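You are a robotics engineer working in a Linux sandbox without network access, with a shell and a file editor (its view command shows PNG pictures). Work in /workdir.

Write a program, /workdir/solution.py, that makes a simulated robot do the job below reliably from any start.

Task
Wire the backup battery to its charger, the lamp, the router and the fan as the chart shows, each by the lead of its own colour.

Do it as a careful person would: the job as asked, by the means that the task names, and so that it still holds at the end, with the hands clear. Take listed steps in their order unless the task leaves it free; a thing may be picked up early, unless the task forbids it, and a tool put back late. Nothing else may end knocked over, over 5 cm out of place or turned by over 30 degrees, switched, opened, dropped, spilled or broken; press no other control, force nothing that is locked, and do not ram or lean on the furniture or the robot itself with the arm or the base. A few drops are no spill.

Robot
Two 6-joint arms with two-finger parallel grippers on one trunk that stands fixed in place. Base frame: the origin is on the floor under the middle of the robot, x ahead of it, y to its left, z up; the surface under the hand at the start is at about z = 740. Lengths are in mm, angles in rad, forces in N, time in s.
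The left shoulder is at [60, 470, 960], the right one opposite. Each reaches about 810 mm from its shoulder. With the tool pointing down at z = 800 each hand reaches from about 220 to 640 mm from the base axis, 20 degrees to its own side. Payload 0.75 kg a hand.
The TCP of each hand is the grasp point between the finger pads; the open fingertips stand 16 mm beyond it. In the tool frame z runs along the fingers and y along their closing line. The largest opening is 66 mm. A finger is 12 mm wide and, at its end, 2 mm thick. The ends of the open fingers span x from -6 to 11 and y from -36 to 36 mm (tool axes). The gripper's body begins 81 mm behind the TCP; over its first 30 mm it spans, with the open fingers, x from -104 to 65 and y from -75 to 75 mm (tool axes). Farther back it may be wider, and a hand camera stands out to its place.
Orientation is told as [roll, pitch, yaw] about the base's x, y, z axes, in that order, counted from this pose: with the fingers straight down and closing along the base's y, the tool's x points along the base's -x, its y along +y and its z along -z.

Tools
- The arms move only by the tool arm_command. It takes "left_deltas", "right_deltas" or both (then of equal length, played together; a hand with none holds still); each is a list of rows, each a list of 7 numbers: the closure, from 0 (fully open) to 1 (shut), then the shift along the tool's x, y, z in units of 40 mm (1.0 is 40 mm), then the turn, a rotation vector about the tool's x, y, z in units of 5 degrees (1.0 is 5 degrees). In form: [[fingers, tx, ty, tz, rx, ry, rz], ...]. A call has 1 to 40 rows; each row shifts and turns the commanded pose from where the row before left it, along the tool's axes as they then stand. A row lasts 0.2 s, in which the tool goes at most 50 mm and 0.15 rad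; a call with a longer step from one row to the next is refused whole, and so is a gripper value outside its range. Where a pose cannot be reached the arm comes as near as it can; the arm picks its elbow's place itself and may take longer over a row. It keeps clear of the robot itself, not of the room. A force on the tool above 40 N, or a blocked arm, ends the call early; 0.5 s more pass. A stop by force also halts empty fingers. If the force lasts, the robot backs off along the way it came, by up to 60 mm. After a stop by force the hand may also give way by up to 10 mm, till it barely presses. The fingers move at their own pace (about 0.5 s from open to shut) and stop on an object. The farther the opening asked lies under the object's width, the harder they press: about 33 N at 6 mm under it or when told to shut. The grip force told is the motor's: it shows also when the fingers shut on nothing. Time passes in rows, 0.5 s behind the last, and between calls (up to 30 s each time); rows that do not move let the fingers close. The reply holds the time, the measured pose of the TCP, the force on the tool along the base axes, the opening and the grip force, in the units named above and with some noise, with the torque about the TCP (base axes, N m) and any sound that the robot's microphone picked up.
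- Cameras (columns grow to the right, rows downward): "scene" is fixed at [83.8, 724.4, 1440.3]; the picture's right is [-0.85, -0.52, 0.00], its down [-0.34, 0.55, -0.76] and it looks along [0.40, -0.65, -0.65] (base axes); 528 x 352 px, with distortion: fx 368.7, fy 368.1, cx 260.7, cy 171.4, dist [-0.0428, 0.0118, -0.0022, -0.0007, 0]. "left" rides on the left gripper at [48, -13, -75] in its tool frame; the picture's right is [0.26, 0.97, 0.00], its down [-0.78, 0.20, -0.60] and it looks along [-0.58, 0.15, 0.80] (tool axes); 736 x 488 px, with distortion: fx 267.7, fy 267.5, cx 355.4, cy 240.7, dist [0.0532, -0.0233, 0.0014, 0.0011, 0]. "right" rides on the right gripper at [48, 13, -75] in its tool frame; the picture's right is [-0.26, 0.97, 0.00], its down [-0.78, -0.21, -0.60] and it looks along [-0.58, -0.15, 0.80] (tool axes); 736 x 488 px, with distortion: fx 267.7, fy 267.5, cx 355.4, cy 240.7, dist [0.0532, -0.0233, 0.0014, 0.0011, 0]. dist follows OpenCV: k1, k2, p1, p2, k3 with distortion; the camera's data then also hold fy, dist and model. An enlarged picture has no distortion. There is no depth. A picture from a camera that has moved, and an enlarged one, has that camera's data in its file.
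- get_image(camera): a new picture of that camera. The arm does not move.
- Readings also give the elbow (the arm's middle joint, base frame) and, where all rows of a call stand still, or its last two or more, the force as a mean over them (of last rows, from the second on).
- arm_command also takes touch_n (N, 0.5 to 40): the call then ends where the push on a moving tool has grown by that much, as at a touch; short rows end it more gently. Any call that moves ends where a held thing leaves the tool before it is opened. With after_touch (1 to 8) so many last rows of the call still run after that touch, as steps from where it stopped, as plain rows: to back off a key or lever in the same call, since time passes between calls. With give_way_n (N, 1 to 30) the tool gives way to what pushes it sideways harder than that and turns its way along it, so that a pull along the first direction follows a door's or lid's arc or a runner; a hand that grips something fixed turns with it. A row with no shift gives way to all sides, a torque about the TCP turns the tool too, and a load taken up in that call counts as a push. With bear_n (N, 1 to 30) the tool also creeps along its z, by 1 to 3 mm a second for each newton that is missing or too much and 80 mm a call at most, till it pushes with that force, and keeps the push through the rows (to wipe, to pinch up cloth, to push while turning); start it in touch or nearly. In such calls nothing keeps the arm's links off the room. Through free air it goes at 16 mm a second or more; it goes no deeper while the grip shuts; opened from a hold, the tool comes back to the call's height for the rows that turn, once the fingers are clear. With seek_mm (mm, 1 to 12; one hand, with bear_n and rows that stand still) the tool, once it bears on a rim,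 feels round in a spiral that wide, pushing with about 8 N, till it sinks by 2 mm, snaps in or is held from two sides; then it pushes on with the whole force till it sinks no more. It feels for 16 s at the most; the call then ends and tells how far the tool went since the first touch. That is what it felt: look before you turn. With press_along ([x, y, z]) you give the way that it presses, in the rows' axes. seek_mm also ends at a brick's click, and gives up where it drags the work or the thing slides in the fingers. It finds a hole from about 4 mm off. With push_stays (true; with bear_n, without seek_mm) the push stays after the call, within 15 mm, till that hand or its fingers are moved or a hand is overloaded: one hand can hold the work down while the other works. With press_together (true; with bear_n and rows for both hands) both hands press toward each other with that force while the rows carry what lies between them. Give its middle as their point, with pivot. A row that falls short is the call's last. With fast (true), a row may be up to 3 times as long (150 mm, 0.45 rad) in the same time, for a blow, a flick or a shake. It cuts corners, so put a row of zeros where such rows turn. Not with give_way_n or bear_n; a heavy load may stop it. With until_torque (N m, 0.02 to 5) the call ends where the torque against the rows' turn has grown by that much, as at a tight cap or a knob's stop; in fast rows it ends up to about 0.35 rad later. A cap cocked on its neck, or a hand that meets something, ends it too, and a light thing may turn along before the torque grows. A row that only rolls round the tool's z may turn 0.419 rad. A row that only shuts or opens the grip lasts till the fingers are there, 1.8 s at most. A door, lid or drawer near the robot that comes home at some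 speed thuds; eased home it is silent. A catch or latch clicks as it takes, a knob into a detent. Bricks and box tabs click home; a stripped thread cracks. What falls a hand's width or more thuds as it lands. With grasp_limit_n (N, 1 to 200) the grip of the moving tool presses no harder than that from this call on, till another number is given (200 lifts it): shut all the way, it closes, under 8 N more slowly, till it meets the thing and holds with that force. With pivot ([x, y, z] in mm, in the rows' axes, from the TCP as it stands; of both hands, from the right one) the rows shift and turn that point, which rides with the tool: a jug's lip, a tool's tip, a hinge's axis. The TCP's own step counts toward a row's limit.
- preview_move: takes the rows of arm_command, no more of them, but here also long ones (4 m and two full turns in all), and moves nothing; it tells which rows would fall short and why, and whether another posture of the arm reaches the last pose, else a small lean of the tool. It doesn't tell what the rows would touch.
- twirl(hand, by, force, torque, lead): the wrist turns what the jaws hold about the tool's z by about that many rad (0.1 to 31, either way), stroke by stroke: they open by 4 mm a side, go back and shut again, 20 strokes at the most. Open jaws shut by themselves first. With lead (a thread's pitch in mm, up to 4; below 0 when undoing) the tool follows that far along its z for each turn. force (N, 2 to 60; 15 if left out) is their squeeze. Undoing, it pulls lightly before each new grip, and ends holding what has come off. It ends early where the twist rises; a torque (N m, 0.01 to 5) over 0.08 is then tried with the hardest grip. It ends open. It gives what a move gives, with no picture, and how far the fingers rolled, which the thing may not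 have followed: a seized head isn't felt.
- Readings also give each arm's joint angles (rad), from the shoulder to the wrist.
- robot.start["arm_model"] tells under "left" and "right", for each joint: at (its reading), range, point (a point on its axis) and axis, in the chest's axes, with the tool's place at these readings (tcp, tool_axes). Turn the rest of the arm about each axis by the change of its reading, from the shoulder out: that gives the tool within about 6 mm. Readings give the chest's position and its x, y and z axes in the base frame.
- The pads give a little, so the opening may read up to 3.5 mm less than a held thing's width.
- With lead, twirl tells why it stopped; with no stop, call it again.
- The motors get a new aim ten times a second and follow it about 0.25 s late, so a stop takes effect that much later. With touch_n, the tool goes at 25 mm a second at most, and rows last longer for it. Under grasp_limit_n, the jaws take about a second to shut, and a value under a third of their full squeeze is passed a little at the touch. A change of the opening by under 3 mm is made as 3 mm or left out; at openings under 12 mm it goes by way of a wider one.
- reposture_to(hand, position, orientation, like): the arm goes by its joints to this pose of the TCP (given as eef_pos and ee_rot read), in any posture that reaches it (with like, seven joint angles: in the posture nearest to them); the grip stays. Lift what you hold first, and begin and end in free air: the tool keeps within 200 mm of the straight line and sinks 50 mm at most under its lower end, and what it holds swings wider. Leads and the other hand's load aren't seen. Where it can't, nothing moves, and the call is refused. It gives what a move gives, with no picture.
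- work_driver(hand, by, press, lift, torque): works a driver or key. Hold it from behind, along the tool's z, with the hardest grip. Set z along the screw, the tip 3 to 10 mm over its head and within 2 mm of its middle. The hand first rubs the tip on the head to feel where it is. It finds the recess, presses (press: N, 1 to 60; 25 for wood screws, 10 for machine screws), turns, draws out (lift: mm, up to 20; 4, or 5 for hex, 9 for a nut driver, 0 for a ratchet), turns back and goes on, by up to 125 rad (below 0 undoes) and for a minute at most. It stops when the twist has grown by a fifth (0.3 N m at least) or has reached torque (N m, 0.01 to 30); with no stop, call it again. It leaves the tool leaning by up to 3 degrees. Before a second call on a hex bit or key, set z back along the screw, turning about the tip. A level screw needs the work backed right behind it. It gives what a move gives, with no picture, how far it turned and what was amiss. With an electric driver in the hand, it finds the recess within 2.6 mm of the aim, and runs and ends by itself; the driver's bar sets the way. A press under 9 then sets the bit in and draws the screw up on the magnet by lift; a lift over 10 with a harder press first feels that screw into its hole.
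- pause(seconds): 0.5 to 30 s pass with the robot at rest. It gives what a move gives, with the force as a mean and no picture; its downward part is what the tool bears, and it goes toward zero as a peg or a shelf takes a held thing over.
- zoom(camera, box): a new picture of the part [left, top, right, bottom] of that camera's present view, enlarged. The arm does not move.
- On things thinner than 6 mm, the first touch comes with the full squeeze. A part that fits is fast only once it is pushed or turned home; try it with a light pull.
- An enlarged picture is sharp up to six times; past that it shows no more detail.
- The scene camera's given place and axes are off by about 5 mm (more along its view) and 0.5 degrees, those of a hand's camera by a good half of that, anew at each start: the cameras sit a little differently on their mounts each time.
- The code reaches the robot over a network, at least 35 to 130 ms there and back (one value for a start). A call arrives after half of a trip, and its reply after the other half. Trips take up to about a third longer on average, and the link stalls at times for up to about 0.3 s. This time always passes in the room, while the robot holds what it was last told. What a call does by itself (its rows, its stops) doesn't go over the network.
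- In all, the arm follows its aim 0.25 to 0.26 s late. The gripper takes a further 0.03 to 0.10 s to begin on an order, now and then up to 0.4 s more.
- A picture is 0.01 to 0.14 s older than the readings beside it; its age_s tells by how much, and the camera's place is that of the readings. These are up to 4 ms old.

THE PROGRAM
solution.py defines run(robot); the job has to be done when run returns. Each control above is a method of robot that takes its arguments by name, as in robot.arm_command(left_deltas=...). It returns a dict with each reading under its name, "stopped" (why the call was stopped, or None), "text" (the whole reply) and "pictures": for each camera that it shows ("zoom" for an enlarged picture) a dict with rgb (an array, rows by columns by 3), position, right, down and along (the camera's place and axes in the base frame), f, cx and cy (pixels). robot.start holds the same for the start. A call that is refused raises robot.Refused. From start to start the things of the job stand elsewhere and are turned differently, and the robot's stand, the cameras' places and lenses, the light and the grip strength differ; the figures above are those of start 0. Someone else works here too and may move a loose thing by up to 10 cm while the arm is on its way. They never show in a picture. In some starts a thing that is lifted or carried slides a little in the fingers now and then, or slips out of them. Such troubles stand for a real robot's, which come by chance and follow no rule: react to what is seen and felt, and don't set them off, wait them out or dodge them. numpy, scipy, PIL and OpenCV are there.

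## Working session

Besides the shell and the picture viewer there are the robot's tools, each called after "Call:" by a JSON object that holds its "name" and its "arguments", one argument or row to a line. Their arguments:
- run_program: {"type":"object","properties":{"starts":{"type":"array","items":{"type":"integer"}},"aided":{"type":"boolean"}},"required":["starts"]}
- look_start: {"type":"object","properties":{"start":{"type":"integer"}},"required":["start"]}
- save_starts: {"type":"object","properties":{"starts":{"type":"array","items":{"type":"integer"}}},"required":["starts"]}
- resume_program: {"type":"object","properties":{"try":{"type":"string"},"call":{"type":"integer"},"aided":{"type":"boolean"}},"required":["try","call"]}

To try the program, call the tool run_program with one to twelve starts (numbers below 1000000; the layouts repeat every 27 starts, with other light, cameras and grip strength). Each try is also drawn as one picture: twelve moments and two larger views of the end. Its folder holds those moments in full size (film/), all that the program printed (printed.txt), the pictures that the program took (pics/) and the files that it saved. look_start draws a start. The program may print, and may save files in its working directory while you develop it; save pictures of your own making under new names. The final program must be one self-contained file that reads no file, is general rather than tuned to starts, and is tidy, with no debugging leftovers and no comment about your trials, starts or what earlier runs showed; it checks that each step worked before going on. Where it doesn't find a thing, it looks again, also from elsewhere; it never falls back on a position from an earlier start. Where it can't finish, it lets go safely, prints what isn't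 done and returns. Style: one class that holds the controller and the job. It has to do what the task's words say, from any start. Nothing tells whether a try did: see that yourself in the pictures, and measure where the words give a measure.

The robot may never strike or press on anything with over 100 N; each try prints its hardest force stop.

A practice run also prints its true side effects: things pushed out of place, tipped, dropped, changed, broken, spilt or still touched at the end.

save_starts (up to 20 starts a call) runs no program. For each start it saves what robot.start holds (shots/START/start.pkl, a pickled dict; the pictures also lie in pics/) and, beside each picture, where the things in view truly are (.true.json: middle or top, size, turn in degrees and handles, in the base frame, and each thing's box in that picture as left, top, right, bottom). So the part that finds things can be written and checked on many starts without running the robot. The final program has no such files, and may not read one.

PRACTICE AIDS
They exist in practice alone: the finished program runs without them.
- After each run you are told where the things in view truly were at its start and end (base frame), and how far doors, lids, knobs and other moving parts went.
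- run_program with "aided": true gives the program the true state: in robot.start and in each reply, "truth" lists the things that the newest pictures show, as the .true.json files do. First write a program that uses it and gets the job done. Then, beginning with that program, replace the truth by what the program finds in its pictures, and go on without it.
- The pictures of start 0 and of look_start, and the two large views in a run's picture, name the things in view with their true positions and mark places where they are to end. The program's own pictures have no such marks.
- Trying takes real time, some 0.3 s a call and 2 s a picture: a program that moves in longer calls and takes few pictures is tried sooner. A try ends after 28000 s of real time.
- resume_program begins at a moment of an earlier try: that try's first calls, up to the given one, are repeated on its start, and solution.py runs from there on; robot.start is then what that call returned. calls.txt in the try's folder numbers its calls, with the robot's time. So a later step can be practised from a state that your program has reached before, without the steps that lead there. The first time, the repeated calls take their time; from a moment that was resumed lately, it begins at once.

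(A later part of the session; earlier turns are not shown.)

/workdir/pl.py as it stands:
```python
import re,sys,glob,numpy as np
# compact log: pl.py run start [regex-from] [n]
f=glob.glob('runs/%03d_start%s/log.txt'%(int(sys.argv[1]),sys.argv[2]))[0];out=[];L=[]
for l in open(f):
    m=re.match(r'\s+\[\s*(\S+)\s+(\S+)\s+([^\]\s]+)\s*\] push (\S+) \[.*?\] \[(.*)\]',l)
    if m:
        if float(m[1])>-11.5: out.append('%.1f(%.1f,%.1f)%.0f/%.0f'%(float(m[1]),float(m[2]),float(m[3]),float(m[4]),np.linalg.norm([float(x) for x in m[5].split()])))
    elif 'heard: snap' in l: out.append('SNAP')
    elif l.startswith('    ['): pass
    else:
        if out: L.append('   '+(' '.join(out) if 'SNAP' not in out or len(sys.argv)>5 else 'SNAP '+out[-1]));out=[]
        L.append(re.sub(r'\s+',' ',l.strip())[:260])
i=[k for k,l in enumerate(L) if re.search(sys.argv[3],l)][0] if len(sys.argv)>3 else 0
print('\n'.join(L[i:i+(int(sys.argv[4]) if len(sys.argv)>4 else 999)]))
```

```bash
cd /workdir && cat src/c_body.py src/d_class.py
```

```text
def make_arm(start, hand):
    """An arm's geometry, and what is known of its state and its errors."""
    model, chest = start["arm_model"][hand], np.array(start["chest position"])
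    arm = NS(hand=hand, side=SIDE[hand], at=np.array(model["at"])[JOINTS], range=np.array(model["range"])[JOINTS],
             point=np.array(model["point"])[JOINTS] + chest, axis=unit(np.array(model["axis"])[JOINTS]),
             tcp=model["tcp"] + chest, tool=turn(turn_of(np.transpose(model["tool_axes"]))),
             offsets=np.zeros(6), mount=np.zeros(6), lag=FRICTION_LAG.copy(), closure=0.0)
    arm.q = read_joints(arm, start)
    arm.aim = at_rest(arm)
    tool, picture = forward(arm, arm.q), start["pictures"][hand]
    arm.eye = tool.R.T @ (picture["position"] - tool.p)
    arm.eye_axes = turn(turn_of(tool.R.T @ np.transpose([picture[k] for k in ("right", "down", "along")])))
    arm.lens = NS(f=picture["f"], c=np.array([picture["cx"], picture["cy"]]), size=picture["rgb"].shape[1::-1])
    return arm


def at_rest(arm):
    """The aim with which the joints stay where they are and push nowhere."""
    return arm.q + arm.lag.mean(0)


def forward(arm, q):
    """Place, axes and Jacobian of the tool, for one set of joint angles or many."""
    axes, shift = np.tile(np.eye(3), q.shape[:-1] + (1, 1)), 0.0
    points, ways = [], []
    for i in range(6):
        angle, cross = (q[..., i] - arm.at[i])[..., None, None], np.cross(np.eye(3), arm.axis[i])
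        points.append(axes @ arm.point[i] + shift)
        ways.append(axes @ arm.axis[i])
        axes = axes @ (np.eye(3) + np.sin(angle) * cross + (1 - np.cos(angle)) * (cross @ cross))
        shift = points[-1] - axes @ arm.point[i]
    p = axes @ arm.tcp + shift
    jacobian = np.concatenate([np.cross(ways, p - points), np.multiply(ways, LEVER)], -1)
    return NS(p=p, R=axes @ arm.tool, J=np.moveaxis(jacobian, 0, -1))


def pose_error(tool, p, R):
    return np.concatenate([p - tool.p, LEVER * turn_of(R @ tool.R.swapaxes(-1, -2))], -1)


def damped(jacobian, error, damping):
    back = jacobian.swapaxes(-1, -2)
    return np.linalg.solve(back @ jacobian + damping ** 2 * np.eye(back.shape[-2]), back @ error[..., None])[..., 0]


def inverse(arm, p, R, q):
    """Joint angles near q that put the tool at a pose (one or many), and how far they miss it."""
    for _ in range(40):
        tool = forward(arm, q)
        error = pose_error(tool, p, R)
        step = damped(tool.J, error, 6.0)
        q = q + step / np.maximum(1, np.abs(step).max(-1, keepdims=True) / 0.3)
        if np.abs(step).max() < 1e-5:
            break
    return q, np.linalg.norm(error, axis=-1)


def read_joints(arm, reply):
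    """The joint readings, refined by the finer reading of the tool's pose."""
    q = np.array(reply[arm.hand + "_joint angles"])[JOINTS]
    axes = Rotation.from_euler("xyz", reply[arm.hand + "_ee_rot"]).as_matrix() @ FINGERS_DOWN
    tool = forward(arm, q)
    return q + damped(tool.J, pose_error(tool, np.array(reply[arm.hand + "_eef_pos"]), axes), 120.0)


def placed(arm, q, places):
    """The joint angles that bring the TCP to these places while the wrist keeps its own."""
    q = q.copy()
    for _ in range(5):
        tool = forward(arm, q)
        q[..., :3] += damped(tool.J[..., :3, :3], places - tool.p, 20.0)
    return q


def joint_path(arm, start, goal, stride, bulge=(0, 0, 0)):
    """Joint angles that take the TCP along a line, or an arch, while the wrist's joints turn evenly."""
    first, last = forward(arm, np.array([start, goal])).p
    length = np.linalg.norm(last - first) + 2 * np.linalg.norm(bulge)
    count = int(max(length, 200 * np.abs(goal - start).max()) / stride) + 1
    share = np.arange(1, count + 1)[:, None] / count
    places = first + share * (last - first) + (1 - (2 * share - 1) ** 4) * bulge
    return placed(arm, start + share * (goal - start), places)


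def eased(start, goal):
    """Aims that slow down towards the goal, so that no joint is carried past it."""
    shares = (0.45, 0.75, 0.92, 1) if np.abs(goal - start)[:3].max() > 0.012 else (0.65, 1)
    return [start + share * (goal - start) for share in shares]


def postures(arm, p, R):
    """For many poses: the true joint angles with the wrist bent either way, and how awkward they are."""
    seed = np.tile([0.0, 0.4, 1.7, 0.0, 0.9, 0.0], (len(p), 1))
    seed[:, 0] = arm.axis[0, 2] * yaw_of((p - arm.point[1]).T)
    q, miss = inverse(arm, p, R, seed)
    q = (np.array([q, q * [1, 1, 1, 1, -1, 1] + [0, 0, 0, np.pi, 0, np.pi]]) + np.pi) % (2 * np.pi) - np.pi
    q, miss = inverse(arm, p, R, np.where(q[:1, :, 4:5] > 0, q, q[::-1]))
    read = q - arm.offsets
    room = np.minimum(read - arm.range[:, 0], arm.range[:, 1] - read).min(-1)
    bend = np.minimum(np.sign(q[..., 4]) * read[..., 4], np.abs(q[..., 4]))
    return q, (unease(room, 0.12, 0.5) + unease(bend, 0.16, 0.4) + unease(np.minimum(q, read)[..., 2], 0.35, 0.9)
               + np.where(miss < 0.5, 0, np.inf))


def unease(value, least, ample):
    """A cost that is nothing where a value is ample, and endless under the least that will do."""
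    return np.where(value < least, np.inf, 4 * (np.maximum(ample - value, 0) / (ample - least)) ** 2)


def usual_hold(lean, behind=GRIP_PLACE):
    """Front and axis in the tool frame of a plug that was taken from the table with this lean."""
    axis = np.array([-np.cos(lean), 0.0, np.sin(lean)])
    pads = np.array([2.5, 0.0, 16 - (BODY_R - 8.5 * np.sin(lean)) / np.cos(lean)])
    return NS(front=pads + behind * axis, axis=axis)


def plug_axes(axis):
    """Axes of a held plug in the tool frame: ahead, left, up."""
    up = unit(np.cross(axis, [0.0, 1.0, 0.0]))
    return np.column_stack([axis, np.cross(up, axis), up])


def carrying(hold, front, yaw, roll=0.0):
    """The tool's pose that puts a held plug's front at a place, level and pointing along yaw."""
    R = turn(UP * yaw) @ turn([roll, 0, 0]) @ plug_axes(hold.axis).T
    return front - R @ hold.front, R


class Trouble(Exception):
    """A step did not work."""


class Wiring:
    """Controls both arms and does the job."""

    def __init__(self, robot):
        self.robot = robot
        self.troubles = (Trouble, robot.Refused)
        self.reply = robot.start
        self.arms = [make_arm(robot.start, hand) for hand in SIDE]
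        self.sightings = []
        self.board = None
        self.shifts = np.zeros((len(SOCKETS), 3))
        self.done = set()
        self.failed = []

    # Moving

    def note(self, reply):
        self.reply = reply
        for arm in self.arms:
            arm.q = read_joints(arm, reply)

    def tool(self, arm):
        """Where the tool truly is."""
        return forward(arm, arm.q + arm.offsets)

    def send(self, arm, aims, rest=1, **options):
        """Plays joint aims as rows, with some still rows behind them. Tells whether they all ran."""
        poses = forward(arm, np.vstack([arm.aim, *aims]))
        rows = []
        for p, R, next_p, next_R in zip(poses.p, poses.R, poses.p[1:], poses.R[1:]):
            spin = turn_of(R.T @ next_R)
            count = int(max(np.linalg.norm(next_p - p) / 45, np.linalg.norm(spin) / 0.14)) + 1
            rows += [np.r_[arm.closure, (next_p - p) @ R @ turn(spin * i / count) / count / 40,
                           np.degrees(spin) / count / 5].tolist() for i in range(count)]
        rows += [[arm.closure] + [0.0] * 6] * rest
        for first in range(0, len(rows), 40):
            self.note(self.robot.arm_command(**{arm.hand + "_deltas": rows[first:first + 40]}, **options))
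            if self.reply["stopped"]:
                for each in self.arms:
                    each.aim = at_rest(each)
                return False
            if "out of reach" in self.reply["text"]:
                break
        followed = "out of reach" not in self.reply["text"] and np.abs(aims[-1] - arm.q).max() < 0.3
        arm.aim = aims[-1] if followed else at_rest(arm)
        return followed

    def follow(self, arm, path, free=True):
        """Runs through true joint angles, leading each joint by its friction, which is learnt in free air."""
        before, last, slack, way = arm.q, arm.q, arm.aim - arm.q, np.zeros(6)
        aims = []
        for q in path - arm.offsets:
            way = np.where(np.abs(q - last) > 1e-5, np.sign(q - last), way)
            slack = np.select([way < 0, way > 0], arm.lag, slack)
            aims += [q + slack] if aims else eased(arm.aim, q + slack)
            last = q
        if aims and not self.send(arm, aims):
            raise Trouble(self.reply["stopped"] or "the arm did not follow")
        if free:
            trust = np.where(np.abs(last - before) < 0.05, 0.5, 0.25)
            arm.lag += trust * np.where([way < 0, way > 0], 1, 0.6) * np.clip(arm.aim - arm.q - slack, -0.02, 0.02)

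    def shift(self, arm, p, R, stride=10.0, free=True):
        """A short straight move."""
        start = arm.q + arm.offsets
        self.follow(arm, joint_path(arm, start, inverse(arm, p, R, start)[0], stride), free)

    def grip(self, arm, opening):
        arm.closure = 1 - opening / 66
        self.send(arm, [arm.aim], rest=3)

    def clearance(self, p, R):
        """For many poses: the hand's distance from the stand, the table, the board's things and their plugs."""
        points = p[:, None] + HAND @ R.swapaxes(1, 2)
        room = np.minimum(distance_to(STAND, points), points[..., 2].min(1) - TABLE - BODY_R)
        if self.board is None:
            return room
        points = (points - self.board[:3]) @ turn(UP * self.board[3])
        plugs = [np.array([(-BODY - BOOT, -BODY_R, -BODY_R), (0, BODY_R, BODY_R)]) + [0, ALONG[k], 0] for k in self.done]
        return np.min([room] + [distance_to(box, points) for box in [*OBSTACLES, *plugs]], axis=0)

    def route(self, arm, goal):
        """A path to true joint angles, round what stands in the way."""
        start = arm.q + arm.offsets
        routes = []
        for back, up in ((0, 0), (40, 0), (0, 40), (80, 20), (40, 80), (120, 120)):
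            path = joint_path(arm, start, goal, 25.0, (-back, 0, up))
            tools = forward(arm, np.vstack([start, path]))
            routes.append((min(self.clearance(tools.p, tools.R).min(), 20) - (back + up) / 50, path))
        return max(routes, key=lambda route: route[0])[1]

    def travel(self, arm, goal):
        """A long move. Rows may stick where the wrist is straight, so that stretch goes by the joints."""
        side = np.sign(goal[4] - arm.offsets[4])
        for _ in range(5):
            path = self.route(arm, goal)
            if arm.q[4] * side > 0:
                return self.follow(arm, path)
            bend = (path[:, 4] - arm.offsets[4]) * side
            self.follow(arm, path[bend < -0.2])
            beyond = path[min((bend < 0.2).sum(), len(path) - 1)] - arm.offsets
            pose = forward(arm, beyond)
            try:
                self.note(self.robot.reposture_to(
                    hand=arm.hand, position=pose.p.tolist(), like=np.insert(beyond, 2, 0).tolist(),
                    orientation=Rotation.from_matrix(pose.R @ FINGERS_DOWN).as_euler("xyz").tolist()))
                arm.aim = at_rest(arm) if self.reply["stopped"] else inverse(arm, pose.p, pose.R, arm.q)[0]
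            except self.robot.Refused as e:
                log('>> refused', e, arm.q, beyond)
                self.cross_by_rows(arm, side)
        raise Trouble("the wrist cannot be turned over")

    def cross_by_rows(self, arm, side):
        """Bends the wrist over to its other side, with the TCP kept in place."""
        start = arm.q + arm.offsets
        goal = placed(arm, np.where(np.arange(6) == 4, 0.22 * side + arm.offsets, start), self.tool(arm).p + UP * 15)
        self.send(arm, joint_path(arm, start, goal, 25.0) + (arm.aim - start))

    def go(self, arm, p, R):
        """Travels to a pose in the handiest posture. Tells whether there is one."""
        q, cost = postures(arm, np.array([p], float), R[None])
        cost = cost[:, 0] + np.abs(q[:, 0] - arm.q).sum(1)
        if cost.min() < np.inf:
            self.travel(arm, q[cost.argmin(), 0])
        return cost.min() < np.inf

    # Seeing

    def eye(self, arm, q, offsets, mount):
        tool = forward(arm, q + offsets)
        return NS(p=tool.p + tool.R @ (arm.eye + mount[3:]), R=tool.R @ turn(mount[:3]) @ arm.eye_axes)

    def look(self, arm, at=None, times=1.0):
        """A picture from a hand's camera without distortion: whole, or enlarged round a point."""
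        if at is None:
            picture = self.robot.get_image(camera=arm.hand)["pictures"][arm.hand]
        else:
            half = np.array(arm.lens.size) / times / 2
            middle = project(NS(**vars(self.eye(arm, arm.q, arm.offsets, arm.mount)), **vars(arm.lens)), at)
            middle = np.clip(middle, half, arm.lens.size - half)
            box = [round(v) for v in (*(middle - half), *(middle + half))]
            picture = self.robot.zoom(camera=arm.hand, box=box)["pictures"]["zoom"]
        rgb, f, cx, cy = (picture[k] for k in ("rgb", "f", "cx", "cy"))
        if "dist" in picture:
            lenses = [np.array([[f, 0, cx], [0, fy, cy], [0, 0, 1.0]]) for fy in (picture["fy"], f)]
            maps = cv2.initUndistortRectifyMap(lenses[0], np.array(picture["dist"], float), None, lenses[1],
                                               rgb.shape[1::-1], cv2.CV_32FC1)
            rgb = cv2.remap(rgb, *maps, cv2.INTER_CUBIC)
        return NS(rgb=rgb.astype(np.float32), f=f, c=np.array([cx, cy]),
                  **vars(self.eye(arm, arm.q, arm.offsets, arm.mount)))

    def socket(self, number):
        """Mouth of a socket, and the way into it."""
        return (self.board[:3] + turn(UP * self.board[3]) @ (self.shifts[number] + [0, ALONG[number], 0]),
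                heading(self.board[3]))

    def record(self, arm, view, number, ring):
        self.sightings.append(NS(arm=arm, q=arm.q, number=number, size=ring.size,
                                 centre=(ring.centre - view.p) @ view.R, normal=ring.normal @ view.R))
        if self.board is None:
            self.board = np.append(ring.centre - [0, ALONG[number], 0], 0.0)

    def calibrate(self):
        """Fits the board's place, the joints' offsets and the cameras' mounts to all rings seen."""
        groups = [NS(index=i, **{k: np.array([vars(s)[k] for s in self.sightings if s.arm is arm])
                                 for k in ("q", "number", "size", "centre", "normal")})
                  for i, arm in enumerate(self.arms)]
        spread = np.r_[np.tile(np.r_[OFFSET_SPREAD, MOUNT_SPREAD], 2), np.tile([2.0, 2.0, 0.3], len(SOCKETS))]

        def unpack(x):
            return x[:4], x[4:28].reshape(2, 2, 6), x[28:].reshape(-1, 3)

        def misfit(x):
            board, errors, shifts = unpack(x)
            mouths = board[:3] + (shifts + np.outer(ALONG, [0, 1, 0])) @ turn(UP * board[3]).T
            parts = [x[4:] / spread, [(board[2] - TABLE - SOCKET_HEIGHT) / 1.0]]
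            for g in groups:
                if len(g.q):
                    eye = self.eye(self.arms[g.index], g.q, *errors[g.index])
                    rays, normals = (np.einsum("nij,nj->ni", eye.R, v) for v in (g.centre, g.normal))
                    distance, size = np.linalg.norm(rays, axis=1, keepdims=True), g.size[:, None]
                    miss = eye.p + rays - mouths[g.number]
                    deep = (miss * rays / distance).sum(1, keepdims=True)
                    parts += [(miss - deep * rays / distance) / (0.3 + distance / 600),
                              deep / (0.5 + 0.2 * distance / size),
                              np.cross(normals, heading(board[3])) / (0.005 + 0.4 / size)]
            return np.concatenate([np.ravel(part) for part in parts])

        x = np.r_[self.board, np.ravel([(arm.offsets, arm.mount) for arm in self.arms]), self.shifts.ravel()]
        fit = least_squares(misfit, x, loss="soft_l1", x_scale="jac", max_nfev=25, ftol=1e-4)
        self.board, errors, self.shifts = unpack(fit.x)
        for arm, error in zip(self.arms, errors):
            arm.offsets, arm.mount = error

    def park(self, arm):
        self.go(arm, [350, 330 * arm.side, 1000], attitude(0, 0.25))

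    def survey(self, arm, aside):
        """Looks at the sockets from many postures."""
        for back, y, z, yaw, lean, roll in SURVEY:
            spot = [(520 if self.board is None else self.board[0]) - back, y * arm.side + aside, TABLE + z]
            if self.board is not None:
                spot[0] -= (spot[1] - self.board[1]) * np.tan(self.board[3])
            if not self.go(arm, spot, attitude(yaw * arm.side, lean, roll * arm.side)):
                continue
            view = self.look(arm)
            for number, ring in name_rings(find_rings(view)):
                self.record(arm, view, number, ring)
            if self.sightings:
                self.calibrate()
```

```bash
cd /workdir && sed -n 1,420p src/e_job.py
```

```text
    def loose_plugs(self, view, colour, low, high):
        """The plugs that lie in front of the board, without those in its sockets."""
        seated = [unit(mouth - inward * BODY / 2 - view.p) for mouth, inward in map(self.socket, self.done)]
        return [plug for plug in find_plugs(view, colour, low, high)
                if (middle_of(plug) - self.board[:3]) @ heading(self.board[3]) < -12
                and all(np.linalg.norm(np.cross(middle_of(plug) - view.p, ray)) > 12 for ray in seated)]

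    def search(self, colour, count, y):
        """Looks over the table, beginning near y, till it has seen so many loose plugs of a colour."""
        found = []
        for side_y, (x, lean) in sorted(product((350, 140, -140, -350), ((400, 0.1), (310, -0.1), (440, 0.25))),
                                        key=lambda spot: abs(spot[0] - y)):
            arm = self.use(self.arms[side_y < 0])
            if self.go(arm, [x, side_y, TABLE + 200], attitude(0, lean)):
                for plug in self.loose_plugs(self.look(arm), colour, (160, side_y - 280), (660, side_y + 280)):
                    if plug.match > 0.7 and all(np.linalg.norm(middle_of(plug) - middle_of(p)) > 12 for p in found):
                        found.append(plug)
            if len(found) >= count:
                break
        return sorted(found, key=lambda plug: -plug.match)[:count]

    def use(self, arm):
        """Gets the other arm out of this one's way."""
        for other in self.arms:
            if other is not arm and np.linalg.norm(self.tool(other).p - [350, 330 * other.side, 1000]) > 50:
                self.park(other)
        return arm

    # Planning

    def rate(self, arm, poses):
        """Joint angles and cost of each of some poses, for either bend of the wrist."""
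        p, R = map(np.array, zip(*poses))
        q, cost = postures(arm, p, R)
        return q, cost + unease(self.clearance(p, R), 4, 18)

    def plan_entry(self, arm, hold, number, start):
        """The best roll about the plug for pushing it into a socket, coming from the joint angles start."""
        mouth, inward = self.socket(number)
        rolls = np.linspace(-0.8, 0.8, 17)
        q, cost = self.rate(arm, [carrying(hold, front, self.board[3], roll) for front in
                                  (mouth - inward * STANDOFF + UP * 22, mouth + inward * 2) for roll in rolls])
        (far, near), cost = np.split(q, 2, 1), sum(np.split(cost, 2, 1)) / 2 + (rolls / 0.6) ** 2
        twist = np.abs((far - start)[..., 3] + (far - start)[..., 5])
        cost = cost + 0.1 * np.abs(far - start).sum(2) + unease(-twist, -7, -2) + unease(-np.abs(far - near).max(2), -1, -0.3)
        best = np.unravel_index(cost.argmin(), cost.shape)
        return NS(cost=cost[best], q=far[best], roll=rolls[best[1]])

    def plan_pick(self, arm, plug, number):
        """The ways in which an arm can take a plug, each with its cost up to the socket."""
        leans = np.linspace(-0.35, 0.65, 11)
        q, cost = self.rate(arm, [carrying(usual_hold(lean), plug.front + UP * up, yaw_of(plug.axis))
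                                  for up in (LIFT, 0) for lean in leans])
        (high, low), cost = np.split(q, 2, 1), sum(np.split(cost, 2, 1)) / 2 + ((leans - 0.5) / 0.25) ** 2
        cost = cost + unease(-np.abs(high - low).max(2), -1.2, -0.4)
        for bend, i in np.argwhere(cost < cost.min() + 6):
            entry = self.plan_entry(arm, usual_hold(leans[i]), number, high[bend, i])
            yield NS(arm=arm, plug=plug, number=number, lean=leans[i], q=high[bend, i],
                     cost=cost[bend, i] + min(entry.cost, 30))

    # Handling a plug

    def holds(self, arm):
        return arm.closure == 1 and 10 < self.reply[arm.hand + "_opening"] < 13.5

    def hover(self, arm, hold, plug):
        """Stands just over a plug and finds it anew from there."""
        self.shift(arm, *carrying(hold, plug.front + UP * 30, yaw_of(plug.axis)))
        view = self.look(arm)
        cover = other_leads(colour_masks(view.rgb), plug.colour)
        fresh = lying_plug(view, plug.colour, middle_of(plug), yaw_of(plug.axis), cover)
        log('hover', fresh and (fresh.front, 'moved', middle_of(fresh) - middle_of(plug), round(fresh.match, 2)))
        if not fresh or fresh.match < 0.6 or fresh.axis @ plug.axis < 0.9:
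            raise Trouble("the plug is not where it was seen")
        return fresh

    def touch_down(self, arm, p, R):
        """Lowers the open fingers to the table. Tells whether they got there."""
        self.shift(arm, p + UP * 30, R)
        self.shift(arm, p + UP * 5, R, 5, free=False)
        heights = [np.inf, np.inf]
        for up in np.arange(2, -10, -1.5):
            self.shift(arm, p + UP * up, R, 3, free=False)
            heights.append(self.tool(arm).p[2] - p[2])
            if heights[-1] < -0.7 or up < -2 and heights[-3] - heights[-1] < 0.5:
                break
        log('down', np.array(heights[2:]))
        return heights[-1] < 2

    def close_on_plug(self, arm):
        self.relax(arm)
        self.grip(arm, 0)
        log('grip', self.reply[arm.hand + '_opening'], self.reply[arm.hand + '_finger_force'])
        if not self.holds(arm):
            raise Trouble("the fingers did not close on the plug alone")

    def take_from_table(self, arm, hold, plug):
        """Comes down where no other lead crosses, slides to the grip, and draws the plug out from under such a lead."""
        crossed, plug = plug.crossings, self.hover(arm, hold, plug)
        ahead = heading(yaw_of(plug.axis))
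        p, R = carrying(hold, np.append(plug.front[:2], self.board[2] - SOCKET_HEIGHT + BODY_R), yaw_of(ahead))
        best = min(range(-20, 75, 5), key=lambda back: abs(back) + 30 * max(0, np.sum(abs(crossed + back + 3) < 15) - 1))
        for back in (best, best + 20, best + 40):
            if self.touch_down(arm, p - ahead * back, R):
                break
            self.shift(arm, p - ahead * back + UP * 30, R)
        if back:
            self.shift(arm, p + UP, R, 3, free=False)
            self.shift(arm, p - UP, R, 3, free=False)
        log('cross', crossed[[0, -1]] if len(crossed) else '', back, self.tool(arm).p - p)
        self.close_on_plug(arm)
        if np.sum(crossed > -back) > 1:
            p = p - ahead * np.clip(self.clearance((p - ahead * 45)[None], R[None])[0] + 35, 10, 45)
            self.shift(arm, p + UP * 2, R, 5, free=False)
        self.shift(arm, p + UP * LIFT, R)

    def take_from_socket(self, arm, hold, plug):
        """Draws out a plug that is only part of the way in."""
        p, R = carrying(hold, plug.front, self.board[3])
        self.shift(arm, p + UP * 20, R)
        self.shift(arm, p - UP, R, 3)
        self.close_on_plug(arm)
        self.back_off(arm)

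    def back_off(self, arm):
        tool = self.tool(arm)
        self.shift(arm, tool.p - heading(self.board[3]) * 30, tool.R, 3, free=False)

    def pick(self, plan):
        """Takes a plug and tells how it sits in the fingers."""
        arm, hold = self.use(plan.arm), usual_hold(plan.lean)
        arm.closure = 0.55
        self.travel(arm, plan.q)
        take = self.take_from_socket if plan.plug.front[2] > self.board[2] - 10 else self.take_from_table
        take(arm, hold, plan.plug)
        return self.measure(arm, NS(colour=plan.plug.colour, **vars(hold)))

    def measure(self, arm, hold):
        """Finds the plug between the fingers."""
        if not self.holds(arm):
            raise Trouble("the plug slipped out of the fingers")
        tool, axes = self.tool(arm), plug_axes(hold.axis)
        view = self.look(arm, tool.p + tool.R @ (hold.front - hold.axis * 20), 3.0)
        view.p, view.R = (view.p - tool.p) @ tool.R @ axes, (tool.R @ axes).T @ view.R
        plug = held_plug(view, hold.colour, hold.front @ axes, arm.side)
        log('held', plug and (axes @ plug.front, 'change', plug.front - hold.front @ axes, plug.axis, round(plug.match, 2)))
        if plug is None or plug.match < 0.55:
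            raise Trouble("the plug cannot be made out in the fingers")
        return NS(colour=hold.colour, front=axes @ plug.front, axis=axes @ plug.axis)

    def sight_socket(self, arm, hold, number, roll):
        """Measures a socket's mouth through the gap between the fingers."""
        mouth, inward = self.socket(number)
        p, R = carrying(hold, mouth - inward * 38, self.board[3], roll)
        self.shift(arm, p - R[:, 1] * 9 * arm.side, R, 8)
        ring = fit_ring(self.look(arm, mouth, 4), mouth, inward, 0.01, (3, 2, 1.5, 1, 0.6, 0.4, 0.4), 1.0)
        log('ring', ring and (ring.centre - mouth, round(ring.rim, 2), round(ring.hole, 2)))
        if ring is None or ring.rim < 0.5 or np.linalg.norm(ring.centre - mouth) > 6:
            raise Trouble("the socket cannot be made out")
        return ring.centre

    def press_in(self, arm, hold, mouth, roll):
        """Feeds the plug along the socket's axis, pushing harder once the pin is in. Tells whether it went home."""
        yaw, ahead = self.board[3], heading(0)
        axes = turn(UP * yaw)

        def joints(place):
            return inverse(arm, *carrying(hold, mouth + axes @ place, yaw, roll), arm.q + arm.offsets)[0] - arm.offsets

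        def front():
            tool = self.tool(arm)
            return (tool.p + tool.R @ hold.front - mouth) @ axes

        self.shift(arm, *carrying(hold, mouth - axes[:, 0] * 28, yaw, roll), 3)
        way = np.tanh((joints(0 * ahead) - joints(-20 * ahead)) / 0.006)
        slack = arm.lag.mean(0) + way * (arm.lag[1] - arm.lag[0]) / 2
        bias = free_bias = np.zeros(3)
        push, stops, home = 0.0, 0, False
        for _ in range(50):
            place = front()
            step = 3.0 if place[0] < -PIN - 8 else 1.0 if place[0] < -PIN - 1 and np.hypot(*place[1:]) > 0.6 else 2.0
            goal = ahead * (place[0] + step)
            aim = joints(goal + bias) + slack + push * axes[:, 0] @ self.tool(arm).J[:3] / STIFFNESS
            ran = self.send(arm, [aim] if stops else eased(arm.aim, aim))
            log('   ', front(), 'push %.1f' % push, bias, np.array(self.reply[arm.hand + '_wrist_force']))
            if home or not self.holds(arm):
                break
            home = "heard: snap" in self.reply["text"]
            stops += not ran
            miss, touching = goal - front(), goal[0] > -PIN - 2
            bias = bias + 0.4 * np.clip(miss, -1.2, 1.2)
            if touching:
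                # The hole guides the pin from here on: steering against it would jam it.
                bias = np.clip(bias, free_bias - [0, 0.7, 2], free_bias + [0, 0.7, 2])
                push = max(0.0, push + 1.2 * miss[0] + 3 * (not ran))
            else:
                free_bias = bias
            astray = front()[0] > 3 or touching and np.hypot(*miss[1:]) > 4
            if astray or stops > 3 or home and not ran or push > np.interp(front()[0], (1 - PIN, 3 - PIN), (12, 36)):
                break
        self.relax(arm)
        return home

    def relax(self, arm):
        """Takes all push out of the joints."""
        self.send(arm, eased(arm.aim, at_rest(arm)))

    def seat(self, arm, hold, number):
        """Carries a held plug to a socket, pushes it home and lets go of it."""
        for aside, up in ((0, 0), (0, 0), (0, 0.9), (0, -0.9), (0.8, 0), (-0.8, 0)):
            entry = self.plan_entry(arm, hold, number, arm.q + arm.offsets)
            log('entry', round(entry.cost, 1), round(entry.roll, 1), entry.q)
            if entry.cost == np.inf:
                raise Trouble("the socket cannot be reached with this grip")
            self.travel(arm, entry.q)
            hold = self.measure(arm, hold)
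            mouth = self.sight_socket(arm, hold, number, entry.roll)
            if self.press_in(arm, hold, mouth + [0, aside, up], entry.roll):
                self.done.add(number)
                self.let_go(arm)
                log(end='', file=self.look(arm, mouth, 2) and None)
                return
            log('>> miss', number, file=self.look(arm, mouth, 3) and None)
            self.back_off(arm)
        raise Trouble("the plug does not go in")

    def let_go(self, arm):
        """Opens the fingers a little and draws them away."""
        self.relax(arm)
        self.grip(arm, 28)
        tool = self.tool(arm)
        self.shift(arm, tool.p - tool.R[:, 2] * 40, tool.R)

    def lay_down(self, arm, number):
        """Lays a held plug on the table before a socket, where either hand can take it afresh."""
        mouth, inward = self.socket(number)
        places = [mouth - inward * back + [0, aside * arm.side, BODY_R - SOCKET_HEIGHT]
                  for back in (80, 130, 180) for aside in range(-120, 161, 40)]
        poses = [carrying(usual_hold(0.3), place, self.board[3]) for place in places]
        q, cost = self.rate(arm, [(p + UP * LIFT, R) for p, R in poses])
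        cost = cost + self.rate(arm, poses)[1] + np.linalg.norm(places - mouth, axis=1) / 30
        bend, best = np.unravel_index(cost.argmin(), cost.shape)
        self.travel(arm, q[bend, best])
        self.shift(arm, poses[best][0] + UP * 3, poses[best][1], 6, free=False)

    # The job

    def wire(self, colour):
        """Plugs in whichever ends of a lead are loose."""
        failures = 0
        while failures < 4:
            empty = [k for k, socket in enumerate(SOCKETS) if socket[3] == colour and k not in self.done]
            if not empty:
                return
            plan = None
            try:
                plugs = self.search(colour, len(empty), np.mean([self.socket(k)[0][1] for k in empty]))
                for number in empty if len(plugs) < len(empty) else ():
                    if plug := self.plug_in(number):
                        plugs, empty = [NS(**vars(plug), crossings=())], [number]
                if not plugs:
                    return print(f"The {colour} lead: no loose plug is to be seen.")
                plan = self.choose(plugs, empty)
                log('==', plan.number, colour, plan.arm.hand, 't', self.reply['t'], plan.plug.front, plan.plug.axis, round(plan.lean, 2), round(plan.cost, 1), plan.q)
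                self.seat(plan.arm, self.pick(plan), plan.number)
            except self.troubles as trouble:
                print(f"The {colour} lead: {trouble}.")
                failures += 1
                if plan:
                    self.failed.append(plan)
                    self.free_hands(plan.number)

    def free_hands(self, number):
        """Puts down whatever a hand still holds, and lifts the hands off the table."""
        for arm in self.arms:
            if arm.closure == 1 and self.reply[arm.hand + "_opening"] > 1.5:
                with suppress(*self.troubles):
                    self.lay_down(arm, number)
            if arm.closure == 1 or self.tool(arm).p[2] < TABLE + 60:
                with suppress(*self.troubles):
                    self.let_go(arm)

    def plug_in(self, number):
        """Looks down at a socket, from either side if need be, for the plug that sticks in it."""
        mouth, inward = self.socket(number)
        arm, seen = self.use(self.arms[int(mouth[1] < 0)]), []
        for aside in (0, 40, -40):
            if self.go(arm, mouth - inward * 75 + [0, aside, 135], attitude(self.board[3], 0.35)):
                seen += filter(None, [seated_plug(self.look(arm), SOCKETS[number][3], mouth, inward)])
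            if seen and seen[-1].gap < HOME_GAP:
                break
        log('seen', number, [(round(float(p.match), 2), round(float(p.gap), 1)) for p in seen])
        return min(seen, key=lambda plug: plug.gap, default=None)

    def inspect(self):
        """Checks that the plugs are still home."""
        for number in sorted(self.done, reverse=True):
            plug = self.plug_in(number)
            if plug is None or plug.gap >= HOME_GAP:
                print(f"The plug in the {SOCKETS[number][0]} socket has come out.")
                self.done.remove(number)

    def choose(self, plugs, empty):
        """The best plan. Left plug goes to left socket; what drags the other end far, or has failed, comes last."""
        def distance(plug, number):
            return np.linalg.norm(plug.front - self.socket(number)[0])

        def cost(plan):
            drag = max([distance(other, plan.number) for other in plugs if other is not plan.plug], default=0)
            failed = sum(2 + 2 * (p.arm is plan.arm) * (1 + (abs(p.lean - plan.lean) < 0.15))
                         for p in self.failed if p.number == plan.number)
            crossed = np.sum(np.abs(plan.plug.crossings) < 30)
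            return plan.cost + drag / 40 + failed + 10 * (1 - plan.plug.match) + crossed / 3

        plugs = sorted(plugs, key=lambda plug: -plug.front[1])
        numbers = empty if len(plugs) == len(empty) else [min(empty, key=lambda k: distance(plugs[0], k))]
        plans = [plan for pair in zip(plugs, numbers) for arm in self.arms for plan in self.plan_pick(arm, *pair)]
        if not plans:
            raise Trouble("its plug lies where no hand can take it")
        return min(plans, key=cost)

    def find_board(self):
        """Surveys with each arm, again and from elsewhere if it has seen too few sockets."""
        for arm in self.arms:
            self.park(arm)
        for arm, aside in product(self.arms[::-1], (0, 90, -90)):
            if sum(sighting.arm is arm for sighting in self.sightings) < 12:
                self.survey(self.use(arm), aside)
                log(len(self.sightings), self.board, np.degrees(arm.offsets), arm.mount)
        if self.board is None:
            raise Trouble("the sockets are nowhere to be seen")

    def work(self):
        for _ in range(3):
            try:
                self.find_board()
                for colour in LEADS:
                    self.wire(colour)
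                self.inspect()
            except self.troubles as trouble:
                print(f"The work broke off: {trouble}.")
            if len(self.done) == len(SOCKETS):
                break
        for arm in self.arms:
            with suppress(*self.troubles):
                self.park(arm)
        missing = [socket[0] for number, socket in enumerate(SOCKETS) if number not in self.done]
        print("Not plugged in: " + ", ".join(missing) + "." if missing else "All four leads are plugged in.")


def run(robot):
    Wiring(robot).work()
```

```bash
cd /workdir && sed -n '421,$p' src/e_job.py; cat src/dev*.py; cat build.sh
```

```text
# ---- dev recorder
import pickle, time, sys, os
np.set_printoptions(precision=2, suppress=True, linewidth=220)
VIEWS=[]
_look=Wiring.look
def look(self,arm,*a,**k):
    v=_look(self,arm,*a,**k);v.marks=[];v.who=sys._getframe(1).f_code.co_name;v.hand=arm.hand;v.t=self.reply['t'];v.tool=self.tool(arm);v.done=set(self.done);v.sockets=None if self.board is None else [self.socket(k) for k in range(8)];VIEWS.append(v);return v
Wiring.look=look
_fp=fit_plug
def fit_plug(view,*a,**k):
    r=_fp(view,*a,**k)
    if r and hasattr(view,'marks'): view.marks.append((plug_outline(view,r.front,r.axis)[0],r.match));view.fp=(a,k)
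    return r
_fr=fit_ring
def fit_ring(view,*a,**k):
    r=_fr(view,*a,**k)
    if r and hasattr(view,'marks') and (r.rim>.7 or view.who!='survey'): view.marks.append((project(view,r.centre+np.r_[spokes(r.normal,36)*RING,spokes(r.normal,12)*HOLE]),r.rim));view.fr=(a,k)
    return r
fit_ring=fit_ring
_note=Wiring.note
def note(self,reply):
    _note(self,reply)
    for l in reply['text'].split('\n'):
        if not l.startswith(('t:','left_','right_','chest','left joints','right joints','stops so')): print('   >> t=%.0f'%reply['t'],l[:200])
Wiring.note=note
CALLS=[]
_send=Wiring.send
def send(self,arm,aims,*a,**k):
    q0,a0=arm.q,arm.aim;r=_send(self,arm,aims,*a,**k);f=sys._getframe(1);who=[]
    while f and len(who)<4: who.append(f.f_code.co_name);f=f.f_back
    h=arm.hand;R=self.reply
    CALLS.append(dict(hand=h,t=R['t'],who=who,q0=q0,a0=a0,q=arm.q,aim=aims[-1],ran=r,F=np.array(R[h+'_wrist_force']),T=np.array(R[h+'_wrist_torque']),J=forward(arm,arm.q).J,p=self.tool(arm).p,lag=arm.lag.copy(),snap='heard: snap' in R['text'],open=R[h+'_opening']))
    return r
Wiring.send=send
def dump():
    os.makedirs('ov',exist_ok=True)
    for i,v in enumerate(VIEWS):
        im=v.rgb.clip(0,255).astype(np.uint8);v.rgb=cv2.imencode('.jpg',im,[cv2.IMWRITE_JPEG_QUALITY,97,cv2.IMWRITE_JPEG_SAMPLING_FACTOR,cv2.IMWRITE_JPEG_SAMPLING_FACTOR_444])[1]
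        for P,m in v.marks:
            if m>.55 or v.f>400:
                for u in P: cv2.circle(im,tuple(int(x) for x in np.clip(u,-1e4,1e4).round()),1 if v.f>400 else 0,(0,255,0) if m>.7 else (255,0,255),-1)
        cv2.imwrite('ov/%03d_%s_%s_%d.jpg'%(i,v.who,v.hand[0],v.t),im[::-1,::-1,::-1],[cv2.IMWRITE_JPEG_QUALITY,92])
    pickle.dump(VIEWS,open('views.pkl','wb'));pickle.dump(CALLS,open('calls.pkl','wb'))
def log(*a,**k):
    print(*[y for x in a for y in (x if isinstance(x,tuple) else [x])],**k)
_hp=held_plug
def held_plug(view,*a):
    r=_hp(view,*a);view.hp=a;view.marks=[(plug_outline(view,r.front,r.axis)[0],r.match)] if r else [];return r
_run=run
def run(robot):
    import io,contextlib
    f=io.StringIO()
    try:
        with contextlib.redirect_stdout(f): _run(robot)
    finally:
        open('log.txt','w').write(f.getvalue());dump()
        print('\n'.join(l[:110] for l in f.getvalue().split('\n') if l.startswith(('The','DONE','Not','All')) or ('>>' in l and 'snap' not in l)))
#!/bin/bash
# usage: build.sh [tail]
cd /workdir
cat src/a_head.py src/b_vision.py src/c_body.py src/d_class.py > solution.py
[ -f src/e_job.py ] && cat src/e_job.py >> solution.py
for t in "$@"; do cat src/$t.py >> solution.py; done
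python -m py_compile solution.py && wc -l solution.py
```

```bash
cd /workdir && python pl.py 021 11 | head -120; for s in 1 2 4 5 7 8 10 11; do echo $s; grep seen runs/021_start$s/log.txt | tr '\n' ' '; echo; done
```

```text
26 [501.88 0.81 785.21 0. ] [ 0. -0.18 -0.63 1.03 1.59 -0.67] [-0. -0. -0. -0.52 -1.2 2. ]
53 [509.61 -7.09 784.92 -0.01] [-0.58 -0.44 -0.05 3.73 -1.75 -0.69] [ 0. -0. 0. -0.51 0.24 2.49]
== 0 red left t 75.4 [406.83 381.56 745.95] [ 0.97 0.24 -0.01] 0.55 1.0 [ 0.49 0.15 2.47 -1.3 0.37 1.94]
hover [405.22 379.16 749.5 ] moved [-1.67 -2.15 3.4 ] 0.96
down [ 2.11 0.48 -1.12]
cross 0 [ 0.67 -0.48 -1.12]
grip 11.5 28.0
held [-12.4 0.96 20.83] change [-0.55 0.96 1.68] [ 1. 0. -0.] 0.95
entry 0.2 0.2 [ 0.55 0.28 2.27 -1.19 0.46 1.54]
held [-12.28 0.98 20.64] change [-0.2 0.02 0.1 ] [ 1. 0. -0.] 0.98
ring [-0.76 0.29 1.05] 1.0 0.46
   -10.2(0.4,-0.1)0/9 -9.2(0.1,-0.3)0/12 -8.2(-0.3,-0.7)2/14 -8.2(-0.2,-1.0)3/18 -7.6(-0.2,-1.2)5/15 -7.3(-0.2,-1.0)7/17 -6.5(-0.3,-0.6)9/20 -6.0(-0.3,-0.4)10/20 -4.5(-0.5,0.4)12/22 -4.4(-0.3,0.1)13/29 -4.1(-0.3,-0.1)15/30 -2.3(-0.8,0.8)17/30 -0.8(-0.8,1.4)18/30 0.9(-0.6,1.2)18/28 3.3(-0.9,1.9)18/29
>> miss 0
>> t=143 stopped in row 15 (left hand): the held thing left the tool; the commanded pose is now the measured one
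The red lead: stopped in row 15 (left hand): the held thing left the tool; the commanded pose is now the measured one.
seen 0 [(0.97, 4.0)]
seen 2 []
== 0 red left t 197.6 [509.73 342.78 785.57] [ 1. -0.05 0.02] 0.35 1.0 [ 0.33 0.3 1.93 -0.17 0.58 0.4 ]
grip 11.8 28.0
>> t=214 stopped in row 14 (left hand): the held thing left the tool; the commanded pose is now the measured one
The red lead: stopped in row 14 (left hand): the held thing left the tool; the commanded pose is now the measured one.
seen 0 [(0.89, 5.1), (0.95, 5.4), (0.98, 5.0)]
seen 2 []
== 0 red left t 273.5 [508.69 342.76 785.41] [1. 0.01 0.03] 0.35 1.0 [ 0.34 0.3 1.93 -0.21 0.59 0.51]
grip 11.8 28.0
held [-14.51 1.04 19.39] change [ 1.42 1.04 -0.87] [ 1. -0. -0.01] 0.93
entry 0.4 0.0 [ 0.4 0.25 2.19 -0.35 0.39 0.7 ]
held [-14.39 1.1 19.29] change [-0.15 0.06 0.06] [ 1. 0. -0.01] 0.92
ring [-0.26 -0.04 0.72] 1.0 0.35
   SNAP 0.5(0.2,-0.4)17/36
== 2 red left t 332.8 [477.72 75.77 747.01] [ 0.97 0.22 -0.01] 0.55 0.9 [ 0.96 0.77 1.3 -0.64 0.95 1.53]
hover [476.05 77.21 749.29] moved [-1.63 1.3 2.05] 0.92
down [ 3.83 2.32 -0.96]
cross 0 [ 0.32 0.59 -0.96]
grip 11.5 27.8
held [-11.47 0.87 20.41] change [-1.57 0.87 1.55] [ 1. 0. -0.] 0.91
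entry 0.3 -0.1 [ 0.97 0.62 1.61 -0.71 0.62 1.51]
held [-11.27 0.91 20.24] change [-0.26 0.03 0.04] [ 1. 0. -0.] 0.96
ring [ 1.13 0.79 -0.52] 0.89 0.64
   SNAP -2.7(-1.1,0.4)15/29
== 1 yellow left t 395.3 [431.76 332.64 746.24] [ 0.97 0.26 -0.01] 0.55 1.9 [ 0.6 0.25 2.29 -1.09 0.46 1.82]
hover [429.91 331.75 749.35] moved [-1.87 -0.84 3.01] 0.96
down [ 2.83 0.51 -0.75]
cross [-81. -57.] 0 [ 0.42 -0.8 -0.75]
grip 11.5 28.4
held [-12.25 0.96 20.93] change [-0.63 0.96 1.52] [ 1. 0. -0.01] 0.96
entry 1.6 0.6 [ 0.96 0.66 1.67 -0.9 1.13 1.3 ]
held [-11.86 0.97 22.01] change [ 0.24 0.01 -1.12] [ 1. -0. 0.03] 0.91
ring [-0.84 -0.56 0.76] 1.0 0.44
   SNAP -0.2(-0.5,-0.0)13/29
== 3 yellow left t 460.0 [472.19 144.66 747.78] [ 0.63 0.78 -0.01] 0.55 2.6 [ 0.9 0.85 1.14 -0.55 1.33 1.98]
hover [470.91 145.8 749.05] moved [-1.21 1.08 1.16] 0.82
down [ 0.76 0.76 -0.58 -1.43]
cross [-103. -79.] 0 [-0.27 -1.8 -1.43]
grip 11.5 28.6
held [-12.72 0.67 20.31] change [-0.56 0.67 2.29] [ 1. -0. -0.01] 0.91
entry 0.6 -0.2 [ 1.02 0.7 1.46 -0.68 0.61 1.56]
held [-12.86 0.85 20.41] change [ 0.17 0.18 -0.01] [1. 0.01 0.01] 1.0
ring [ 0.31 0.55 -0.19] 1.0 0.69
   SNAP -1.8(-0.9,0.5)19/36
== 6 white right t 534.4 [ 463.71 -350.96 747.01] [ 1. -0.01 -0.01] 0.65 1.8 [ 0.43 0.25 2.35 1.35 -0.27 -0.98]
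hover [ 462.82 -348.89 750.64] moved [-0.88 1.74 3.57] 0.96
down [ 3.56 2.43 0.25 -0.25 -0.18]
cross 0 [ 0.93 0.97 -0.18]
grip 11.5 27.9
held [-9.84 -0.99 22.7 ] change [-2.14 -0.99 0.85] [ 1. -0.01 -0.02] 0.93
entry 0.2 0.0 [ 0.82 0.38 2.12 1.84 -0.49 -1.17]
held [-9.76 -0.94 22.62] change [-0.11 0.05 0.01] [ 1. 0. -0.] 0.86
ring [ 0.19 -0.51 0.38] 0.74 0.85
   SNAP -0.6(0.5,0.5)14/24
== 4 white right t 609.1 [ 456.1 -159.08 747.87] [ 0.68 -0.73 -0.01] 0.55 0.9 [ 0.92 0.75 1.34 -0.58 1.21 1.98]
hover [ 454.92 -158.04 750. ] moved [-1.12 1.09 2.36] 0.98
down [ 1.38 0.67 -0.19 -1.01]
cross [-97. -78.] 0 [ 0.5 1.84 -1.01]
grip 11.5 28.0
held [-14.48 -0.82 22.75] change [ 2.22 -0.82 1.13] [ 1. 0.01 -0.02] 0.79
entry 0.4 0.2 [ 1.02 0.67 1.53 -0.73 0.6 1.63]
held [-14.08 -0.86 22.21] change [-0.63 -0.04 0.23] [ 1. -0.01 -0.01] 0.84
ring [ 1.55 0.14 -0.96] 0.79 0.92
   SNAP -2.1(0.2,0.8)10/23
== 5 blue right t 668.6 [386.64 -86.7 746.89] [ 0.97 0.24 -0. ] 0.55 0.3 [ 1.05 0.48 1.86 -0.8 0.55 1.45]
hover [387.48 -87.8 747.72] moved [ 0.82 -1.04 0.75] 0.92
down [ 3.85 2.1 0.68 -0.54 -1.65]
cross [11. 27.] 0 [ 1.25 1.25 -1.65]
grip 11.5 28.0
held [-9.3 -1.03 20.52] change [-3.36 -1.03 0.32] [ 1. -0.01 -0.02] 0.95
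entry 0.3 0.1 [ 0.96 0.59 1.66 -0.76 0.61 1.57]
held [-9.28 -1.04 20.57] change [ 0.01 -0.01 -0.05] [ 1. 0. -0.] 0.93
ring [ 1.84 0.12 -0.66] 1.0 0.75
   SNAP -1.3(0.0,0.3)12/28
== 7 blue right t 735.8 [ 462.02 -388.79 746.88] [ 0.99 0.14 -0.01] 0.25 35.1 [ 0.21 0.28 2.12 -0.04 0.5 0.1 ]
hover [ 460.07 -389.42 750.24] moved [-1.95 -0.63 3.31] 1.0
down [2.52 1.75 0.55 0.42 0.54]
cross 0 [1.02 0.34 0.54]
grip 11.5 27.7
held [-13.34 -1.28 15.44] change [-0.69 -1.28 0.14] [ 1. -0.01 0. ] 0.98
entry inf -0.8 [ 0.69 0.59 1.85 -0.82 1.22 1.09]
The blue lead: the socket cannot be reached with this grip.
== 7 blue right t 773.8 [ 420.42 -271.83 746.78] [ 0.96 0.29 -0.01] 0.65 2.3 [ 0.61 0.22 2.41 1.04 -0.22 -0.78]
hover [ 420.57 -273.43 749.29] moved [ 0.15 -1.6 2.5 ] 0.9
down [ 2.86 1.2 -0.53 -0.69 -0.79]
cross 0 [ 2.08 1.63 -0.79]
grip 11.5 27.8
held [-8.63 -0.96 21.35] change [-3.92 -0.96 1.19] [ 1. -0. -0.01] 0.91
entry 0.3 -0.2 [ 0.56 0.26 2.37 1.56 -0.48 -1.19]
held [-9. -1.01 20.96] change [ 0.05 -0.05 0.54] [1. 0. 0.03] 0.91
ring [ 0.07 -0.32 1. ] 0.85 0.75
   SNAP -1.0(0.0,0.1)16/23
seen 7 [(0.98, 1.1)]
seen 6 [(1.0, 1.0)]
seen 5 [(0.92, 1.4)]
seen 4 [(0.71, 0.6)]
seen 3 [(0.97, 1.5)]
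seen 2 [(0.8, 2.2)]
seen 1 [(1.0, 2.1)]
seen 0 [(0.99, 1.5)]
All four leads are plugged in.
1
seen 7 [(0.97, 1.0)] seen 6 [(1.0, 0.6)] seen 5 [(0.97, 1.2)] seen 4 [(0.73, -0.2)] seen 3 [(0.95, 1.6)] seen 2 [(0.84, 0.8)] seen 1 [(0.93, 1.9)] seen 0 [(0.99, 1.2)] 
2
seen 7 [(0.99, 1.9)] seen 6 [(1.0, 1.4)] seen 5 [(0.98, 2.0)] seen 4 [(0.78, -0.4)] seen 3 [(1.0, 1.5)] seen 2 [(0.96, 1.3)] seen 1 [(0.99, 1.7)] seen 0 [(0.99, 1.4)] 
4
seen 7 [(0.86, 1.7)] seen 6 [(1.0, 1.7)] seen 5 [(0.9, 1.0)] seen 4 [(0.72, -0.1)] seen 3 [(0.97, 1.7)] seen 2 [(0.92, 1.9)] seen 1 [(0.97, 1.5)] seen 0 [(1.0, 1.7)] 
5
seen 7 [(0.96, 0.9)] seen 6 [(1.0, 0.9)] seen 5 [(0.97, 1.2)] seen 4 [(0.73, -0.4)] seen 3 [(0.97, 1.4)] seen 2 [(0.85, 1.5)] seen 1 [(0.95, 1.2)] seen 0 [(1.0, 1.5)] 
7
seen 7 [(0.96, 0.9)] seen 6 [(1.0, 1.0)] seen 5 [(0.87, 0.5)] seen 4 [(0.67, 0.3)] seen 3 [(0.88, 0.7)] seen 2 [(0.83, 0.1)] seen 1 [(0.97, 1.5)] seen 0 [(1.0, 2.1)] 
8
seen 7 [(0.87, 1.4)] seen 6 [(0.99, 1.1)] seen 5 [(0.83, 1.0)] seen 4 [(0.8, 1.5)] seen 3 [(0.92, 0.9)] seen 2 [(0.82, 0.9)] seen 1 [(0.92, 1.3)] seen 0 [(0.98, 1.8)] 
10
seen 7 [(0.95, 1.9)] seen 6 [(1.0, 1.0)] seen 5 [(0.93, 1.2)] seen 4 [(0.75, 1.2)] seen 3 [(0.97, 3.1)] seen 2 [(0.88, 2.1)] seen 1 [(0.92, 2.7)] seen 0 [(0.99, 1.8)] 
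11
seen 0 [(0.97, 4.0)] seen 2 [] seen 0 [(0.89, 5.1), (0.95, 5.4), (0.98, 5.0)] seen 2 [] seen 7 [(0.98, 1.1)] seen 6 [(1.0, 1.0)] seen 5 [(0.92, 1.4)] seen 4 [(0.71, 0.6)] seen 3 [(0.97, 1.5)] seen 2 [(0.8, 2.2)] seen 1 [(1.0, 2.1)] seen 0 [(0.99, 1.5)] 
```

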